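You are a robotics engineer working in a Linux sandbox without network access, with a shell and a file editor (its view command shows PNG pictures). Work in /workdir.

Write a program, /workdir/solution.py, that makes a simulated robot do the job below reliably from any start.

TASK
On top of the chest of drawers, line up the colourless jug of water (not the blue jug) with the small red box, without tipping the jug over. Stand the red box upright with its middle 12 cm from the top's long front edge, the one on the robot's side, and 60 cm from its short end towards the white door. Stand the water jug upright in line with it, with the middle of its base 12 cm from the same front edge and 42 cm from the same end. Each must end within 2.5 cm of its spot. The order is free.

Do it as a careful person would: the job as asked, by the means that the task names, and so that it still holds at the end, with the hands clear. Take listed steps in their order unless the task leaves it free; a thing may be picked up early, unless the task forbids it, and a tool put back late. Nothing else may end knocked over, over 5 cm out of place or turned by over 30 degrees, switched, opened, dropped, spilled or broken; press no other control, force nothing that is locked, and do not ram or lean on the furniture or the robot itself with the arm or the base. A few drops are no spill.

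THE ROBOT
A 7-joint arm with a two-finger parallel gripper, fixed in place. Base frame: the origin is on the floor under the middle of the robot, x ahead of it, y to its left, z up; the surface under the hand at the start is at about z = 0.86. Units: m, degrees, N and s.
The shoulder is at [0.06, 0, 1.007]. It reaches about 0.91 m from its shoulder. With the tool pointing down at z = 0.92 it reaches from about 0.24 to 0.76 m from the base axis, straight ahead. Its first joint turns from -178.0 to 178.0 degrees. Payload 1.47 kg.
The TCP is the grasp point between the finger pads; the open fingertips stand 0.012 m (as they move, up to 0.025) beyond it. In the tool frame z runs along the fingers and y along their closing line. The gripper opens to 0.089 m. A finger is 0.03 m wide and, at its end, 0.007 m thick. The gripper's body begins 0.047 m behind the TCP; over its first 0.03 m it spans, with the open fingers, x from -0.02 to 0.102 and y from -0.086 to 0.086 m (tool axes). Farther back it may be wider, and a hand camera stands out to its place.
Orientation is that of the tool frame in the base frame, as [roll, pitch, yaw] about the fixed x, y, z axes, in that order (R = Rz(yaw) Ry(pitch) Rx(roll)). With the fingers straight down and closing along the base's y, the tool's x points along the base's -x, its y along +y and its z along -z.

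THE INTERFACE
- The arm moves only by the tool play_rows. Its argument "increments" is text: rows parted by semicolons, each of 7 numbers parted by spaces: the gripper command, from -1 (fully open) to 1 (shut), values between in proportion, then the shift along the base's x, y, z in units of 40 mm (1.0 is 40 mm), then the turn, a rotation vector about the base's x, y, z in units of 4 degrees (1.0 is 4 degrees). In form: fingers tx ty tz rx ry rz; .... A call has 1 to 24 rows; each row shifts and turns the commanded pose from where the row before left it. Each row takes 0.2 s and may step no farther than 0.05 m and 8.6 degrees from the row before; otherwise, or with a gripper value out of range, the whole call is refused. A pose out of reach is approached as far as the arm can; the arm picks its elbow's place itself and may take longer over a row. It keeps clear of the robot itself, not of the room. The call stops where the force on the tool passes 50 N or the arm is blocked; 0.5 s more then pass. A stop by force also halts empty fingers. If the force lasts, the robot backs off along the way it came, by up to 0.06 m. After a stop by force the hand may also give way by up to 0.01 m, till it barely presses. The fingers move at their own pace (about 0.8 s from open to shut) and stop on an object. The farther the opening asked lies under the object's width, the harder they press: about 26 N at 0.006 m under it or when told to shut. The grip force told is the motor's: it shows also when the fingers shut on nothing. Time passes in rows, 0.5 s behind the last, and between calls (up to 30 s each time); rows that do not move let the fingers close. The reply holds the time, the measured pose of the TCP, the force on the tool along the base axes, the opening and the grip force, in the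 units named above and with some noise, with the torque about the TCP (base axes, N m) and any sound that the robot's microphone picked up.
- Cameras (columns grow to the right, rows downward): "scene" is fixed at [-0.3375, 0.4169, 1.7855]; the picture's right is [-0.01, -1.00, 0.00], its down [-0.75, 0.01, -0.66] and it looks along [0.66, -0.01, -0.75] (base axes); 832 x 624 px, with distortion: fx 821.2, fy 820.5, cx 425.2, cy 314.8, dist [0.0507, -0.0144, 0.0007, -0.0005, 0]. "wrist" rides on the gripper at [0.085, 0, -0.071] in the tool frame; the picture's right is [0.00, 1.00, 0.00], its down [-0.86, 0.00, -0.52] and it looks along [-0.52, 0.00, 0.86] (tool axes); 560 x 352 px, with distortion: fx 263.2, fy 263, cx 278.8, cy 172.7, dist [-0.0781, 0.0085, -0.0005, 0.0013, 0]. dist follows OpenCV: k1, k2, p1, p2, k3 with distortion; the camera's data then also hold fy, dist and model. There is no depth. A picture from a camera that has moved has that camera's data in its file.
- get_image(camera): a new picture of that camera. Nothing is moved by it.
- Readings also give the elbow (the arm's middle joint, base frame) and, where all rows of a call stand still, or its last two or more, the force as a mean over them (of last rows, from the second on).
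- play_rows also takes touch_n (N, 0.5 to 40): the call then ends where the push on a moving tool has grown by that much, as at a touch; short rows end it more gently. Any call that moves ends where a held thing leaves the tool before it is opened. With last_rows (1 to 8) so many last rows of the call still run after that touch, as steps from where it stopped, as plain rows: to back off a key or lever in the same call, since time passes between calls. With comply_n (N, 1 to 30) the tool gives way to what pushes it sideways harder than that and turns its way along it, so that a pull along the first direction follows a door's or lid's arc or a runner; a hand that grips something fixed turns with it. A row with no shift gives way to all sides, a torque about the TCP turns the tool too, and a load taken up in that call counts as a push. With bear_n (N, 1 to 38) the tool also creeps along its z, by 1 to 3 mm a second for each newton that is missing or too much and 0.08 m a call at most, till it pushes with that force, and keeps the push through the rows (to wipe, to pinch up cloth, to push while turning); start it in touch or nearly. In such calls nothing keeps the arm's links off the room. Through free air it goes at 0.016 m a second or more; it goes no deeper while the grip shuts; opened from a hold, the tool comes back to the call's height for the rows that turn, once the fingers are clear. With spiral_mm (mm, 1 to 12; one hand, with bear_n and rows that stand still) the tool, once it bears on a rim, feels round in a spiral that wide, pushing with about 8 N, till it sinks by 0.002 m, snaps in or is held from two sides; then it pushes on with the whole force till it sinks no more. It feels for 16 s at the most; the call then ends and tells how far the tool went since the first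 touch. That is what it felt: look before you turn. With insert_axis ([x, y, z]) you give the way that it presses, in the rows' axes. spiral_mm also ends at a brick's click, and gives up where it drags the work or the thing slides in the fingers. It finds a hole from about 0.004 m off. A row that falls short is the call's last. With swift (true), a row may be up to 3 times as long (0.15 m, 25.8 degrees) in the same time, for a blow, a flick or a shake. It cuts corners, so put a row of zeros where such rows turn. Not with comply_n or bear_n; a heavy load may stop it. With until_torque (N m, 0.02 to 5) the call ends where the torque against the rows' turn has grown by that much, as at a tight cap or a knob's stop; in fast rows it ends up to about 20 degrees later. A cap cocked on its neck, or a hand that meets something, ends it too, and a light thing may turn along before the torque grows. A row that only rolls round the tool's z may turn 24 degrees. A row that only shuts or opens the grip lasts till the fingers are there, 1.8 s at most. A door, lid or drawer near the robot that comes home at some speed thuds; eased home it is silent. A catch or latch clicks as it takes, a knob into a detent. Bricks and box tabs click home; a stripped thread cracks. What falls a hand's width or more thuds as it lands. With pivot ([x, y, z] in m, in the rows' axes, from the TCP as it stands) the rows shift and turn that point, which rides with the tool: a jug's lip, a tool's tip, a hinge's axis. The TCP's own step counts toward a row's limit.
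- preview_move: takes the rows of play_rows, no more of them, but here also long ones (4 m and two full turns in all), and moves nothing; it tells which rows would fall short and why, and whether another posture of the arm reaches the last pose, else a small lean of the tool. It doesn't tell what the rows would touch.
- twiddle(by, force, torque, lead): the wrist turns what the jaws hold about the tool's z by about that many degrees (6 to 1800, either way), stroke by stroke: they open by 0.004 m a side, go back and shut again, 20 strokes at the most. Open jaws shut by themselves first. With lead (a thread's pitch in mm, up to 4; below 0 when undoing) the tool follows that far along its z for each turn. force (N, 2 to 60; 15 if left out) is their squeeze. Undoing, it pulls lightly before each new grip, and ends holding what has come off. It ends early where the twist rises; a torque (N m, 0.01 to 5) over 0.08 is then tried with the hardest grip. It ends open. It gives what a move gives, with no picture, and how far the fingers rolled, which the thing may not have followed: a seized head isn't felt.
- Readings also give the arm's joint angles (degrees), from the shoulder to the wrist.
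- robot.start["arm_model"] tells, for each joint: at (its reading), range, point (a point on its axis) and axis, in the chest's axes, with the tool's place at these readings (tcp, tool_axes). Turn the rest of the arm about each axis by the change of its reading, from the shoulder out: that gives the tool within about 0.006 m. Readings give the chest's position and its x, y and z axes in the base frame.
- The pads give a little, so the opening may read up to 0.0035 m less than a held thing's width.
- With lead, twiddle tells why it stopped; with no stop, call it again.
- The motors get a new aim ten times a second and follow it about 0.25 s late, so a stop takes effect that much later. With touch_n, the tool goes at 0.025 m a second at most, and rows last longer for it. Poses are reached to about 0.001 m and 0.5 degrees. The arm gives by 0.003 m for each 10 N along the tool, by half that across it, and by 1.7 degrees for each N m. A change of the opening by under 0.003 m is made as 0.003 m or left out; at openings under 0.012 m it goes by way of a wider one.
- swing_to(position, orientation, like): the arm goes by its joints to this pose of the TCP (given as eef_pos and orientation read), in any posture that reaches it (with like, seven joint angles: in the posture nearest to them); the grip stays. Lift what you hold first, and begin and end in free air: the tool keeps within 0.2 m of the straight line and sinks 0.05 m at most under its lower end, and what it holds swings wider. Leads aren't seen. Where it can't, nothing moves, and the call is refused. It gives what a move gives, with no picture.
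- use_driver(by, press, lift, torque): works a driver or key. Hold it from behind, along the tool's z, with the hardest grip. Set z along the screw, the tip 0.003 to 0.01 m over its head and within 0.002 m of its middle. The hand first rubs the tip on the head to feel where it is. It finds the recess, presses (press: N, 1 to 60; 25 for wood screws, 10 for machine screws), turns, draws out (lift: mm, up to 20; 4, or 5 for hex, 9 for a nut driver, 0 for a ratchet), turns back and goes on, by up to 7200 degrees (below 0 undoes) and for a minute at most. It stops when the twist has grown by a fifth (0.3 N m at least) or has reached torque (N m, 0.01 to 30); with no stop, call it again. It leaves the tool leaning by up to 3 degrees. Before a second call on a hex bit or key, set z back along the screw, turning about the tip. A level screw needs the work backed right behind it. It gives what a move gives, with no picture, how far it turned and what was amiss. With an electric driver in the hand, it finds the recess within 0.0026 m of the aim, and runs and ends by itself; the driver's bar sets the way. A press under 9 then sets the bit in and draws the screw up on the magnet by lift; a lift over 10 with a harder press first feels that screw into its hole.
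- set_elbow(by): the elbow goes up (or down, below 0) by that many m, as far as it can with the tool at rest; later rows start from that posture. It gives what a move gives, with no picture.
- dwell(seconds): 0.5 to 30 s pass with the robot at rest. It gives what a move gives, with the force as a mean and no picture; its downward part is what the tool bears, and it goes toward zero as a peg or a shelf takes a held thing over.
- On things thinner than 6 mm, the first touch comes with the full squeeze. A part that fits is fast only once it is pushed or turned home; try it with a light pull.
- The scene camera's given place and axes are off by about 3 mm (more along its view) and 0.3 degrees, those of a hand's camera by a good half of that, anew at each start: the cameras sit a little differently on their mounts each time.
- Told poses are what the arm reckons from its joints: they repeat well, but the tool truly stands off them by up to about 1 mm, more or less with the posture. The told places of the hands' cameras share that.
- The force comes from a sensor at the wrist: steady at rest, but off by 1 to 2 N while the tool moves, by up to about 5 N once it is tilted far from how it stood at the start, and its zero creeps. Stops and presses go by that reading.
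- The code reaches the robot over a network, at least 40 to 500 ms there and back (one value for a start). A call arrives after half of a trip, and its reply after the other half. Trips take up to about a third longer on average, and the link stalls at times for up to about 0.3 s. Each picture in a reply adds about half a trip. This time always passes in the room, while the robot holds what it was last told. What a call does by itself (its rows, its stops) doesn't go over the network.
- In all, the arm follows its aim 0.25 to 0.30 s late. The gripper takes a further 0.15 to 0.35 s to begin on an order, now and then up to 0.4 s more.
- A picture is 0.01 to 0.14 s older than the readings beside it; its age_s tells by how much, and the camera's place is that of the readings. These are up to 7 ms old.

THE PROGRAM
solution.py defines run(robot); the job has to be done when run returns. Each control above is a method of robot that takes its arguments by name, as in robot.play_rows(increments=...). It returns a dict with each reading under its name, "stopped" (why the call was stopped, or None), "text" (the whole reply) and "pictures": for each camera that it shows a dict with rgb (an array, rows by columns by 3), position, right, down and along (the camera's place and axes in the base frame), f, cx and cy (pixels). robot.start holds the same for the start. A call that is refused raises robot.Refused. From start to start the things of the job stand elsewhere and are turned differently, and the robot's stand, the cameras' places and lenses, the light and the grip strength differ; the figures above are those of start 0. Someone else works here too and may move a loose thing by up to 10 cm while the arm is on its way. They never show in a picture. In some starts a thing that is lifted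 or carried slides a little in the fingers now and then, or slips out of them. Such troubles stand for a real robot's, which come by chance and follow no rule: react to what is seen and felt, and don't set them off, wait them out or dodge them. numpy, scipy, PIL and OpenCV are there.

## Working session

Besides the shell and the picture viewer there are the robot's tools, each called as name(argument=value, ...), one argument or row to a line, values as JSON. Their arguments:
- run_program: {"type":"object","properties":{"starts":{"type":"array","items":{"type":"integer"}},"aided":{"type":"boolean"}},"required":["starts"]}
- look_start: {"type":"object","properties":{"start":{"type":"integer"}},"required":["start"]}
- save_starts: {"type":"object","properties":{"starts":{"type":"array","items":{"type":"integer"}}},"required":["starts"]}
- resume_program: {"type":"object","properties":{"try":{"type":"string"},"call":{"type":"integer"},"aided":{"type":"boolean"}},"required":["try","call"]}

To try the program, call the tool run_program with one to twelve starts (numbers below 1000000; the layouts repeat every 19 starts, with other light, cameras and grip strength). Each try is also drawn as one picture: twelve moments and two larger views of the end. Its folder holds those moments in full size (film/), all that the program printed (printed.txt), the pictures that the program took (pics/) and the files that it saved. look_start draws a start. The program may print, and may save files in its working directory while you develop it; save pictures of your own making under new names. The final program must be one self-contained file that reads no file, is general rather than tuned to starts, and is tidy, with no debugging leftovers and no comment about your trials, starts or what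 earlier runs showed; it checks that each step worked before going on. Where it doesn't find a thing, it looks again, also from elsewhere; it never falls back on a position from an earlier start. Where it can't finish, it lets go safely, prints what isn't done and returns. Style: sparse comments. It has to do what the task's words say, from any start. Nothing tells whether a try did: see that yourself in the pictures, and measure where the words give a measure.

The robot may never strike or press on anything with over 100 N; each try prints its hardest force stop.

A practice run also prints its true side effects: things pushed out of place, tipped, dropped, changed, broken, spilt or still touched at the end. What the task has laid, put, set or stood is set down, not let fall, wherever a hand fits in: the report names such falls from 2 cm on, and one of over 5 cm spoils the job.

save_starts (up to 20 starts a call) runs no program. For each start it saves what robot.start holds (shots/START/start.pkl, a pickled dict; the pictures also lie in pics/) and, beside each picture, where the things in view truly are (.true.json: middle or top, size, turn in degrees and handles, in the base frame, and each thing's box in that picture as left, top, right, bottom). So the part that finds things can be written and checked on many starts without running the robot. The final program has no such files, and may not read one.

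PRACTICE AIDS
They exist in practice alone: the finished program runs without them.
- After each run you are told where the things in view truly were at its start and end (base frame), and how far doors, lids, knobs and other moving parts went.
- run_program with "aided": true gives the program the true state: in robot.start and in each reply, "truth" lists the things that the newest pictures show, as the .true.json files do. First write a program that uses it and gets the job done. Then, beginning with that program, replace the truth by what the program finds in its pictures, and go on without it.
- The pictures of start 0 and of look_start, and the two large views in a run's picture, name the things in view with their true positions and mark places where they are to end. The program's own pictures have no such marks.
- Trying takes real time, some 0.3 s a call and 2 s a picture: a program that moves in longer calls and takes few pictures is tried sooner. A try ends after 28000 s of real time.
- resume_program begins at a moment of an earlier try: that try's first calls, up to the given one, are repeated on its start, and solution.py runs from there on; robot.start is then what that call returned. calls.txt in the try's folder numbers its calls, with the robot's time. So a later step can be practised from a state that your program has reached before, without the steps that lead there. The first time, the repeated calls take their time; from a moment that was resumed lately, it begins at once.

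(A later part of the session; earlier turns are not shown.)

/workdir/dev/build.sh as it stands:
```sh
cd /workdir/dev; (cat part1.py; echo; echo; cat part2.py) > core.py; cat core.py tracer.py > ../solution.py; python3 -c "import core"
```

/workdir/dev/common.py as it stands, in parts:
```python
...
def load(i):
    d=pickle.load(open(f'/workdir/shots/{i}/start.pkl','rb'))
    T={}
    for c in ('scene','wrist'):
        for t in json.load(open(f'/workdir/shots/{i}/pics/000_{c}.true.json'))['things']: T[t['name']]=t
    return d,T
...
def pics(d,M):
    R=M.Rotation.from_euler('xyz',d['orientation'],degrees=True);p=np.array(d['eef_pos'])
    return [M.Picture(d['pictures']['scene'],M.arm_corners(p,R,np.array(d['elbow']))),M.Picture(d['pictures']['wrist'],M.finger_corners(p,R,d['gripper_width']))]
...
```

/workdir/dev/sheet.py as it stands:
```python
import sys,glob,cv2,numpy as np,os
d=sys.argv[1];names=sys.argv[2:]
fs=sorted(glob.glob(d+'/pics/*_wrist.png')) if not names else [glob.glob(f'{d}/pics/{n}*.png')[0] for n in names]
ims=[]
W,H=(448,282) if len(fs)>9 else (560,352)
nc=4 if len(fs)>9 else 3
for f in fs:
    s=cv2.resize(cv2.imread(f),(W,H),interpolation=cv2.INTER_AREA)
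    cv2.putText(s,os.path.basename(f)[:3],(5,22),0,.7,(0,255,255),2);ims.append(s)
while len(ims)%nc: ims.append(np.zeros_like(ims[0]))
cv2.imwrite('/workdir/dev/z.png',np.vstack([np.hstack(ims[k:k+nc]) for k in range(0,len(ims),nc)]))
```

run_program(
  starts=[5000,5001,5002,5003,5004,5005,5006,5007,5008,5009],
)

```text
start 5000: the program ran to its end; ended at 75 s after 48 calls; force stops 0; side effects: none; picture: runs/017_start5000/film.png
truly, at the start (base frame, m): red ring box middle [0.151, 0.546, 0.873], turned -15.0 degrees; stock chest top top [0.332, 0.403, 0.86], turned 45.0 degrees; water jug middle [0.475, 0.273, 0.928], turned -55.0 degrees; red ring box lid middle [0.151, 0.546, 0.89], turned to -0.0 degrees (shut 0.0, open 100.0)
truly, at the end (base frame, m): red ring box middle [0.207, 0.481, 0.873], turned -15.0 degrees; stock chest top top [0.332, 0.403, 0.86], turned 45.0 degrees; water jug middle [0.347, 0.336, 0.928], turned -56.0 degrees; red ring box lid middle [0.207, 0.481, 0.89], turned to -0.0 degrees (shut 0.0, open 100.0); signets drawer middle [0.331, 0.401, 0.78], slid to 0.0 (shut 0.0, open 0.26); finished drawer middle [0.124, 0.608, 0.78], slid to 0.0 (shut 0.0, open 0.26)
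truly, parts that move: red ring box lid turns from 0 (shut) to 100 (open) degrees: -0 at the start, -0 to -0 on the way, -0 at the end; wire drawer slides from 0 (shut) to 260 (open) mm: 0 at the start, 0 to 0 on the way, 0 at the end; signets drawer slides from 0 (shut) to 260 (open) mm: 0 at the start, 0 to 0 on the way, 0 at the end; finished drawer slides from 0 (shut) to 260 (open) mm: 0 at the start, 0 to 0 on the way, 0 at the end; sheet drawer slides from 0 (shut) to 260 (open) mm: 0 at the start, 0 to 0 on the way, 0 at the end; stones drawer slides from 0 (shut) to 260 (open) mm: 0 at the start, 0 to 0 on the way, 0 at the end; scrap drawer slides from 0 (shut) to 260 (open) mm: 0 at the start, 0 to 0 on the way, 0 at the end; orders drawer slides from 0 (shut) to 260 (open) mm: 0 at the start, 0 to 0 on the way, 0 at the end
Done: the red box stands 0.2 cm from its spot.
Done: the water jug stands 0.1 cm from its spot.

start 5001: the program ran to its end; ended at 108 s after 62 calls; force stops 0; side effects: none; picture: runs/017_start5001/film.png
truly, at the start (base frame, m): red ring box middle [0.081, 0.529, 0.873], turned 53.0 degrees; stock chest top top [0.297, 0.368, 0.86], turned 45.0 degrees; water jug middle [0.526, 0.123, 0.928], turned -55.0 degrees; red ring box lid middle [0.08, 0.529, 0.89], turned to -0.0 degrees (shut 0.0, open 100.0); signets drawer middle [0.295, 0.366, 0.78], slid to 0.0 (shut 0.0, open 0.26)
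truly, at the end (base frame, m): red ring box middle [0.17, 0.443, 0.873], turned 52.0 degrees; stock chest top top [0.297, 0.368, 0.86], turned 45.0 degrees; water jug middle [0.313, 0.299, 0.928], turned -53.0 degrees; red ring box lid middle [0.17, 0.443, 0.89], turned to -0.0 degrees (shut 0.0, open 100.0); signets drawer middle [0.295, 0.366, 0.78], slid to 0.0 (shut 0.0, open 0.26); finished drawer middle [0.088, 0.573, 0.78], slid to 0.0 (shut 0.0, open 0.26)
truly, parts that move: red ring box lid turns from 0 (shut) to 100 (open) degrees: -0 at the start, -0 to -0 on the way, -0 at the end; signets drawer slides from 0 (shut) to 260 (open) mm: 0 at the start, 0 to 0 on the way, 0 at the end; wire drawer slides from 0 (shut) to 260 (open) mm: 0 at the start, 0 to 0 on the way, 0 at the end; finished drawer slides from 0 (shut) to 260 (open) mm: 0 at the start, 0 to 0 on the way, 0 at the end; sheet drawer slides from 0 (shut) to 260 (open) mm: 0 at the start, 0 to 0 on the way, 0 at the end; scrap drawer slides from 0 (shut) to 260 (open) mm: 0 at the start, 0 to 0 on the way, 0 at the end; stones drawer slides from 0 (shut) to 260 (open) mm: 0 at the start, 0 to 0 on the way, 0 at the end; orders drawer slides from 0 (shut) to 260 (open) mm: 0 at the start, 0 to 0 on the way, 0 at the end
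Moving the red box: stopped in row 10: the force on the tool changed by as much as was asked; the commanded pose now lies on the row's line, as far along as the tool got.
Done: the red box stands 0.4 cm from its spot.
Done: the water jug stands 0.2 cm from its spot.

start 5002: the program ran to its end; ended at 109 s after 65 calls; force stops 0; side effects: none; picture: runs/017_start5002/film.png
truly, at the start (base frame, m): red ring box middle [0.061, 0.553, 0.873], turned 90.0 degrees; stock chest top top [0.262, 0.403, 0.86], turned 45.0 degrees; water jug middle [0.5, 0.216, 0.928], turned -55.0 degrees; red ring box lid middle [0.061, 0.553, 0.89], turned to -0.0 degrees (shut 0.0, open 100.0)
truly, at the end (base frame, m): red ring box middle [0.136, 0.48, 0.873], turned 89.0 degrees; stock chest top top [0.262, 0.403, 0.86], turned 45.0 degrees; water jug middle [0.277, 0.339, 0.928], turned -51.0 degrees; red ring box lid middle [0.136, 0.48, 0.89], turned to -0.0 degrees (shut 0.0, open 100.0); signets drawer middle [0.26, 0.401, 0.78], slid to 0.0 (shut 0.0, open 0.26); finished drawer middle [0.053, 0.608, 0.78], slid to 0.0 (shut 0.0, open 0.26)
truly, parts that move: red ring box lid turns from 0 (shut) to 100 (open) degrees: -0 at the start, -0 to -0 on the way, -0 at the end; wire drawer slides from 0 (shut) to 260 (open) mm: 0 at the start, 0 to 0 on the way, 0 at the end; signets drawer slides from 0 (shut) to 260 (open) mm: 0 at the start, 0 to 0 on the way, 0 at the end; finished drawer slides from 0 (shut) to 260 (open) mm: 0 at the start, 0 to 0 on the way, 0 at the end; sheet drawer slides from 0 (shut) to 260 (open) mm: 0 at the start, 0 to 0 on the way, 0 at the end; stones drawer slides from 0 (shut) to 260 (open) mm: 0 at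 the start, 0 to 0 on the way, 0 at the end; scrap drawer slides from 0 (shut) to 260 (open) mm: 0 at the start, 0 to 0 on the way, 0 at the end; orders drawer slides from 0 (shut) to 260 (open) mm: 0 at the start, 0 to 0 on the way, 0 at the end
Moving the water jug: it is not between the fingers.
Done: the red box stands 0.2 cm from its spot.
Done: the water jug stands 0.2 cm from its spot.

start 5003: the program ran to its end; ended at 92 s after 48 calls; force stops 0; side effects: none; picture: runs/017_start5003/film.png
truly, at the start (base frame, m): red ring box middle [0.159, 0.511, 0.873], turned 146.0 degrees; stock chest top top [0.332, 0.332, 0.86], turned 45.0 degrees; water jug middle [0.412, 0.244, 0.928], turned -55.0 degrees; red ring box lid middle [0.159, 0.511, 0.89], turned to -0.0 degrees (shut 0.0, open 100.0); finished drawer middle [0.124, 0.538, 0.78], slid to 0.0 (shut 0.0, open 0.26)
truly, at the end (base frame, m): red ring box middle [0.208, 0.41, 0.873], turned 146.0 degrees; stock chest top top [0.332, 0.332, 0.86], turned 45.0 degrees; water jug middle [0.347, 0.265, 0.928], turned -54.0 degrees; red ring box lid middle [0.208, 0.41, 0.89], turned to 0.0 degrees (shut 0.0, open 100.0); signets drawer middle [0.331, 0.331, 0.78], slid to 0.0 (shut 0.0, open 0.26); finished drawer middle [0.124, 0.538, 0.78], slid to 0.0 (shut 0.0, open 0.26)
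truly, parts that move: red ring box lid turns from 0 (shut) to 100 (open) degrees: -0 at the start, -0 to -0 on the way, 0 at the end; finished drawer slides from 0 (shut) to 260 (open) mm: 0 at the start, 0 to 0 on the way, 0 at the end; wire drawer slides from 0 (shut) to 260 (open) mm: 0 at the start, 0 to 0 on the way, 0 at the end; signets drawer slides from 0 (shut) to 260 (open) mm: 0 at the start, 0 to 0 on the way, 0 at the end; sheet drawer slides from 0 (shut) to 260 (open) mm: 0 at the start, 0 to 0 on the way, 0 at the end; scrap drawer slides from 0 (shut) to 260 (open) mm: 0 at the start, 0 to 0 on the way, 0 at the end; stones drawer slides from 0 (shut) to 260 (open) mm: 0 at the start, 0 to 0 on the way, 0 at the end; orders drawer slides from 0 (shut) to 260 (open) mm: 0 at the start, 0 to 0 on the way, 0 at the end
Done: the red box stands 0.2 cm from its spot.
Done: the water jug stands 0.3 cm from its spot.

start 5004: the program ran to its end; ended at 116 s after 82 calls; force stops 0; side effects: none; picture: runs/017_start5004/film.png
truly, at the start (base frame, m): red ring box middle [0.189, 0.631, 0.873], turned -39.0 degrees; stock chest top top [0.332, 0.474, 0.86], turned 45.0 degrees; water jug middle [0.416, 0.493, 0.928], turned -55.0 degrees; red ring box lid middle [0.189, 0.632, 0.89], turned to -0.0 degrees (shut 0.0, open 100.0); signets drawer middle [0.331, 0.472, 0.78], slid to 0.0 (shut 0.0, open 0.26)
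truly, at the end (base frame, m): red ring box middle [0.209, 0.552, 0.873], turned -39.0 degrees; stock chest top top [0.332, 0.474, 0.86], turned 45.0 degrees; water jug middle [0.348, 0.408, 0.928], turned -53.0 degrees; red ring box lid middle [0.209, 0.552, 0.89], turned to -0.0 degrees (shut 0.0, open 100.0); signets drawer middle [0.331, 0.472, 0.78], slid to 0.0 (shut 0.0, open 0.26); finished drawer middle [0.124, 0.679, 0.78], slid to 0.0 (shut 0.0, open 0.26)
truly, parts that move: red ring box lid turns from 0 (shut) to 100 (open) degrees: -0 at the start, -0 to -0 on the way, -0 at the end; signets drawer slides from 0 (shut) to 260 (open) mm: 0 at the start, 0 to 0 on the way, 0 at the end; wire drawer slides from 0 (shut) to 260 (open) mm: 0 at the start, 0 to 0 on the way, 0 at the end; finished drawer slides from 0 (shut) to 260 (open) mm: 0 at the start, 0 to 0 on the way, 0 at the end; sheet drawer slides from 0 (shut) to 260 (open) mm: 0 at the start, 0 to 0 on the way, 0 at the end; stones drawer slides from 0 (shut) to 260 (open) mm: 0 at the start, 0 to 0 on the way, 0 at the end; scrap drawer slides from 0 (shut) to 260 (open) mm: 0 at the start, 0 to 0 on the way, 0 at the end; orders drawer slides from 0 (shut) to 260 (open) mm: 0 at the start, 0 to 0 on the way, 0 at the end
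Moving the red box: it is no longer where it was.
Moving the water jug: stopped in row 13: the force on the tool changed by as much as was asked; the commanded pose now lies on the row's line, as far along as the tool got.
Done: the red box stands 0.2 cm from its spot.
Done: the water jug stands 0.2 cm from its spot.

start 5005: the program ran to its end; ended at 8 s after 5 calls; force stops 0; side effects: none; picture: runs/017_start5005/film.png
truly, at the start (base frame, m): red ring box middle [0.161, 0.548, 0.873], turned -109.0 degrees; stock chest top top [0.332, 0.403, 0.86], turned 45.0 degrees; water jug middle [0.504, 0.138, 0.928], turned -55.0 degrees; jug of bath detergent middle [0.704, 0.237, 0.928], turned -45.0 degrees; wire drawer middle [0.538, 0.194, 0.78], slid to 0.0 (shut 0.0, open 0.26)
truly, at the end (base frame, m): red ring box middle [0.161, 0.548, 0.873], turned -109.0 degrees; stock chest top top [0.332, 0.403, 0.86], turned 45.0 degrees; water jug middle [0.504, 0.138, 0.928], turned -55.0 degrees; red ring box lid middle [0.161, 0.548, 0.89], turned to -0.0 degrees (shut 0.0, open 100.0)
truly, parts that move: wire drawer slides from 0 (shut) to 260 (open) mm: 0 at the start, 0 to 0 on the way, 0 at the end; red ring box lid turns from 0 (shut) to 100 (open) degrees: -0 at the start, -0 to -0 on the way, -0 at the end
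Not done: the box and the jug are not known to be lined up (the arm fell short).

start 5006: the program ran to its end; ended at 70 s after 48 calls; force stops 0; side effects: none; picture: runs/017_start5006/film.png
truly, at the start (base frame, m): red ring box middle [0.156, 0.607, 0.873], turned -13.0 degrees; stock chest top top [0.332, 0.474, 0.86], turned 45.0 degrees; water jug middle [0.425, 0.454, 0.928], turned -55.0 degrees; wire drawer middle [0.538, 0.265, 0.78], slid to 0.0 (shut 0.0, open 0.26); jug of bath detergent middle [0.721, 0.325, 0.928], turned -45.0 degrees
truly, at the end (base frame, m): red ring box middle [0.208, 0.551, 0.873], turned -13.0 degrees; stock chest top top [0.332, 0.474, 0.86], turned 45.0 degrees; water jug middle [0.349, 0.407, 0.928], turned -55.0 degrees; red ring box lid middle [0.208, 0.551, 0.89], turned to -0.0 degrees (shut 0.0, open 100.0); signets drawer middle [0.331, 0.472, 0.78], slid to 0.0 (shut 0.0, open 0.26); finished drawer middle [0.124, 0.679, 0.78], slid to 0.0 (shut 0.0, open 0.26)
truly, parts that move: wire drawer slides from 0 (shut) to 260 (open) mm: 0 at the start, 0 to 0 on the way, 0 at the end; signets drawer slides from 0 (shut) to 260 (open) mm: 0 at the start, 0 to 0 on the way, 0 at the end; red ring box lid turns from 0 (shut) to 100 (open) degrees: -0 at the start, -0 to -0 on the way, -0 at the end; finished drawer slides from 0 (shut) to 260 (open) mm: 0 at the start, 0 to 0 on the way, 0 at the end; sheet drawer slides from 0 (shut) to 260 (open) mm: 0 at the start, 0 to 0 on the way, 0 at the end; stones drawer slides from 0 (shut) to 260 (open) mm: 0 at the start, 0 to 0 on the way, 0 at the end; scrap drawer slides from 0 (shut) to 260 (open) mm: 0 at the start, 0 to 0 on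 the way, 0 at the end; orders drawer slides from 0 (shut) to 260 (open) mm: 0 at the start, 0 to 0 on the way, 0 at the end
Done: the red box stands 0.2 cm from its spot.
Done: the water jug stands 0.1 cm from its spot.

start 5007: the program ran to its end; ended at 89 s after 61 calls; force stops 0; side effects: none; picture: runs/017_start5007/film.png
truly, at the start (base frame, m): red ring box middle [0.159, 0.624, 0.873], turned 94.0 degrees; stock chest top top [0.332, 0.474, 0.86], turned 45.0 degrees; water jug middle [0.422, 0.374, 0.928], turned -55.0 degrees; signets drawer middle [0.331, 0.472, 0.78], slid to 0.0 (shut 0.0, open 0.26); red ring box lid middle [0.159, 0.623, 0.89], turned to -0.0 degrees (shut 0.0, open 100.0); jug of bath detergent middle [0.704, 0.307, 0.928], turned -45.0 degrees; wire drawer middle [0.538, 0.265, 0.78], slid to 0.0 (shut 0.0, open 0.26); stones drawer middle [0.331, 0.472, 0.683], slid to 0.0 (shut 0.0, open 0.26)
truly, at the end (base frame, m): red ring box middle [0.208, 0.551, 0.873], turned 94.0 degrees; stock chest top top [0.332, 0.474, 0.86], turned 45.0 degrees; water jug middle [0.348, 0.407, 0.928], turned -54.0 degrees; red ring box lid middle [0.208, 0.551, 0.89], turned to -0.0 degrees (shut 0.0, open 100.0); signets drawer middle [0.331, 0.472, 0.78], slid to 0.0 (shut 0.0, open 0.26); finished drawer middle [0.124, 0.679, 0.78], slid to 0.0 (shut 0.0, open 0.26)
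truly, parts that move: signets drawer slides from 0 (shut) to 260 (open) mm: 0 at the start, 0 to 0 on the way, 0 at the end; red ring box lid turns from 0 (shut) to 100 (open) degrees: -0 at the start, -0 to -0 on the way, -0 at the end; wire drawer slides from 0 (shut) to 260 (open) mm: 0 at the start, 0 to 0 on the way, 0 at the end; stones drawer slides from 0 (shut) to 260 (open) mm: 0 at the start, 0 to 0 on the way, 0 at the end; finished drawer slides from 0 (shut) to 260 (open) mm: 0 at the start, 0 to 0 on the way, 0 at the end; sheet drawer slides from 0 (shut) to 260 (open) mm: 0 at the start, 0 to 0 on the way, 0 at the end; scrap drawer slides from 0 (shut) to 260 (open) mm: 0 at the start, 0 to 0 on the way, 0 at the end; orders drawer slides from 0 (shut) to 260 (open) mm: 0 at the start, 0 to 0 on the way, 0 at the end
Moving the red box: it is not between the fingers.
Done: the red box stands 0.1 cm from its spot.
Done: the water jug stands 0.1 cm from its spot.

start 5008: the program ran to its end; ended at 120 s after 64 calls; force stops 0; side effects: none; picture: runs/017_start5008/film.png
truly, at the start (base frame, m): red ring box middle [0.096, 0.586, 0.873], turned -125.0 degrees; stock chest top top [0.297, 0.438, 0.86], turned 45.0 degrees; water jug middle [0.415, 0.247, 0.928], turned -55.0 degrees; red ring box lid middle [0.096, 0.586, 0.89], turned to -0.0 degrees (shut 0.0, open 100.0)
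truly, at the end (base frame, m): red ring box middle [0.173, 0.517, 0.873], turned -126.0 degrees; stock chest top top [0.297, 0.438, 0.86], turned 45.0 degrees; water jug middle [0.315, 0.372, 0.928], turned -54.0 degrees; red ring box lid middle [0.173, 0.517, 0.89], turned to -0.0 degrees (shut 0.0, open 100.0); signets drawer middle [0.295, 0.437, 0.78], slid to 0.0 (shut 0.0, open 0.26); finished drawer middle [0.088, 0.644, 0.78], slid to 0.0 (shut 0.0, open 0.26)
truly, parts that move: red ring box lid turns from 0 (shut) to 100 (open) degrees: -0 at the start, -0 to -0 on the way, -0 at the end; wire drawer slides from 0 (shut) to 260 (open) mm: 0 at the start, 0 to 0 on the way, 0 at the end; signets drawer slides from 0 (shut) to 260 (open) mm: 0 at the start, 0 to 0 on the way, 0 at the end; finished drawer slides from 0 (shut) to 260 (open) mm: 0 at the start, 0 to 0 on the way, 0 at the end; sheet drawer slides from 0 (shut) to 260 (open) mm: 0 at the start, 0 to 0 on the way, 0 at the end; stones drawer slides from 0 (shut) to 260 (open) mm: 0 at the start, 0 to 0 on the way, 0 at the end; scrap drawer slides from 0 (shut) to 260 (open) mm: 0 at the start, 0 to 0 on the way, 0 at the end; orders drawer slides from 0 (shut) to 260 (open) mm: 0 at the start, 0 to 0 on the way, 0 at the end
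Moving the red box: it is not between the fingers.
Done: the red box stands 0.2 cm from its spot.
Done: the water jug stands 0.2 cm from its spot.

start 5009: the program ran to its end; ended at 76 s after 48 calls; force stops 0; side effects: none; picture: runs/017_start5009/film.png
truly, at the start (base frame, m): red ring box middle [0.116, 0.516, 0.873], turned -33.0 degrees; stock chest top top [0.297, 0.368, 0.86], turned 45.0 degrees; water jug middle [0.4, 0.17, 0.928], turned -55.0 degrees; red ring box lid middle [0.116, 0.516, 0.89], turned to -0.0 degrees (shut 0.0, open 100.0); signets drawer middle [0.295, 0.366, 0.78], slid to 0.0 (shut 0.0, open 0.26); finished drawer middle [0.088, 0.573, 0.78], slid to 0.0 (shut 0.0, open 0.26)
truly, at the end (base frame, m): red ring box middle [0.174, 0.446, 0.873], turned -33.0 degrees; stock chest top top [0.297, 0.368, 0.86], turned 45.0 degrees; water jug middle [0.314, 0.302, 0.928], turned -55.0 degrees; red ring box lid middle [0.174, 0.446, 0.89], turned to -0.0 degrees (shut 0.0, open 100.0); signets drawer middle [0.295, 0.366, 0.78], slid to 0.0 (shut 0.0, open 0.26); finished drawer middle [0.088, 0.573, 0.78], slid to 0.0 (shut 0.0, open 0.26)
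truly, parts that move: red ring box lid turns from 0 (shut) to 100 (open) degrees: -0 at the start, -0 to -0 on the way, -0 at the end; signets drawer slides from 0 (shut) to 260 (open) mm: 0 at the start, 0 to 0 on the way, 0 at the end; finished drawer slides from 0 (shut) to 260 (open) mm: 0 at the start, 0 to 0 on the way, 0 at the end; wire drawer slides from 0 (shut) to 260 (open) mm: 0 at the start, 0 to 0 on the way, 0 at the end; tools drawer slides from 0 (shut) to 260 (open) mm: 0 at the start, 0 to 0 on the way, 0 at the end
Done: the red box stands 0.1 cm from its spot.
Done: the water jug stands 0.1 cm from its spot.
```

```bash
cd /workdir/dev; cp core.py good_v1.py; sh build.sh
```

```text
(no output)
```

run_program(
  starts=[5005,5002],
  aided=true,
)

```text
start 5005: the program ran to its end; ended at 8 s after 5 calls; force stops 0; side effects: none; picture: runs/018_start5005/film.png
truly, at the start (base frame, m): red ring box middle [0.161, 0.548, 0.873], turned -109.0 degrees; stock chest top top [0.332, 0.403, 0.86], turned 45.0 degrees; water jug middle [0.504, 0.138, 0.928], turned -55.0 degrees; jug of bath detergent middle [0.704, 0.237, 0.928], turned -45.0 degrees; wire drawer middle [0.538, 0.194, 0.78], slid to 0.0 (shut 0.0, open 0.26)
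truly, at the end (base frame, m): red ring box middle [0.161, 0.548, 0.873], turned -109.0 degrees; stock chest top top [0.332, 0.403, 0.86], turned 45.0 degrees; water jug middle [0.504, 0.138, 0.928], turned -55.0 degrees; red ring box lid middle [0.161, 0.548, 0.89], turned to -0.0 degrees (shut 0.0, open 100.0)
truly, parts that move: wire drawer slides from 0 (shut) to 260 (open) mm: 0 at the start, 0 to 0 on the way, 0 at the end; red ring box lid turns from 0 (shut) to 100 (open) degrees: -0 at the start, -0 to -0 on the way, -0 at the end
Not done: the box and the jug are not known to be lined up (the arm fell short).

start 5002: the program ran to its end; ended at 103 s after 61 calls; force stops 0; side effects: none; picture: runs/018_start5002/film.png
truly, at the start (base frame, m): red ring box middle [0.061, 0.553, 0.873], turned 90.0 degrees; stock chest top top [0.262, 0.403, 0.86], turned 45.0 degrees; water jug middle [0.5, 0.216, 0.928], turned -55.0 degrees; red ring box lid middle [0.061, 0.553, 0.89], turned to -0.0 degrees (shut 0.0, open 100.0)
truly, at the end (base frame, m): red ring box middle [0.136, 0.48, 0.873], turned 90.0 degrees; stock chest top top [0.262, 0.403, 0.86], turned 45.0 degrees; water jug middle [0.276, 0.337, 0.928], turned -54.0 degrees; red ring box lid middle [0.136, 0.48, 0.89], turned to -0.0 degrees (shut 0.0, open 100.0); signets drawer middle [0.26, 0.401, 0.78], slid to 0.0 (shut 0.0, open 0.26); finished drawer middle [0.053, 0.608, 0.78], slid to 0.0 (shut 0.0, open 0.26)
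truly, parts that move: red ring box lid turns from 0 (shut) to 100 (open) degrees: -0 at the start, -0 to -0 on the way, -0 at the end; wire drawer slides from 0 (shut) to 260 (open) mm: 0 at the start, 0 to 0 on the way, 0 at the end; signets drawer slides from 0 (shut) to 260 (open) mm: 0 at the start, 0 to 0 on the way, 0 at the end; finished drawer slides from 0 (shut) to 260 (open) mm: 0 at the start, 0 to 0 on the way, 0 at the end; sheet drawer slides from 0 (shut) to 260 (open) mm: 0 at the start, 0 to 0 on the way, 0 at the end; stones drawer slides from 0 (shut) to 260 (open) mm: 0 at the start, 0 to 0 on the way, 0 at the end; scrap drawer slides from 0 (shut) to 260 (open) mm: 0 at the start, 0 to 0 on the way, 0 at the end; orders drawer slides from 0 (shut) to 260 (open) mm: 0 at the start, 0 to 0 on the way, 0 at the end
Moving the red box: it is not between the fingers.
Done: the red box stands 0.2 cm from its spot.
Done: the water jug stands 0.2 cm from its spot.
```

```bash
cd /workdir/dev; cut -c1-420 ../runs/018_start5005/trace.txt; python3 - <<'E'
from common import *
for e in pickle.load(open('../runs/018_start5005/pics.pkl','rb')): print(e['n'],e['state']['eef_pos'],e['state']['orientation'],e['state']['joint angles'],e['state']['elbow'])
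E
ls ../runs/017_start5002/pics | grep png | tr '\n' ' '; python3 sheet.py ../runs/017_start5002
```

```text
      TRUE red ring box [0.161, 0.548, 0.873] -109.0 0
      TRUE water jug [0.504, 0.138, 0.928] -55.0 0
      TRUE jug of bath detergent [0.704, 0.237, 0.928] -45.0 0
1 play 2.9 [0.5583, 0.1771, 1.1403] [180.0, -0.1, 135.0] F [0.0, 0.2, 0.2] T [-0.01, 0.01, 0.0] w 0.0888 0.1 j -100.7 -96.3  
2 get_image wrist
3 play 5.4 [0.3887, 0.3462, 1.1901] [-179.9, -9.8, 134.9] F [0.3, -0.3, -0.4] T [0.06, 0.04, -0.01] w 0.0888 0.1 j -91.8 -74.5  
4 get_image wrist
5 play 7.6 [0.2521, 0.4822, 1.1807] [179.5, -18.2, 135.1] F [0.1, -0.2, 0.1] T [0.02, -0.01, 0.0] w 0.0888 0.1 j -90.6 -54.4  
0 [0.455, 0.0852, 1.1739] [-180.0, 0.0, 180.0] [107.5, -40.5, -57.4, 91.5, -35.4, 109.2, -135.6] [0.1531, -0.1481, 1.2479]
0 [0.455, 0.0852, 1.1739] [-180.0, 0.0, 180.0] [107.5, -40.5, -57.4, 91.5, -35.4, 109.2, -135.6] [0.1531, -0.1481, 1.2479]
2 [0.5583, 0.1771, 1.1403] [180.0, -0.1, 135.0] [148.0, -31.0, -100.7, 70.2, -31.1, 101.6, -96.3] [0.223, -0.0409, 1.2532]
4 [0.3887, 0.3462, 1.1901] [-179.9, -9.8, 134.9] [156.5, -23.3, -91.8, 73.4, -14.3, 102.2, -74.5] [0.1881, 0.0009, 1.2759]
000_scene.png 000_wrist.png 002_wrist.png 005_wrist.png 007_wrist.png 010_wrist.png 013_wrist.png 017_wrist.png 020_wrist.png 022_wrist.png 025_wrist.png 027_wrist.png 034_wrist.png 037_wrist.png 042_wrist.png 045_wrist.png 051_wrist.png 053_wrist.png 058_wrist.png 062_wrist.png 064_wrist.png 066_wrist.png 069_wrist.png 071_wrist.png 074_wrist.png 081_wrist.png 
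```

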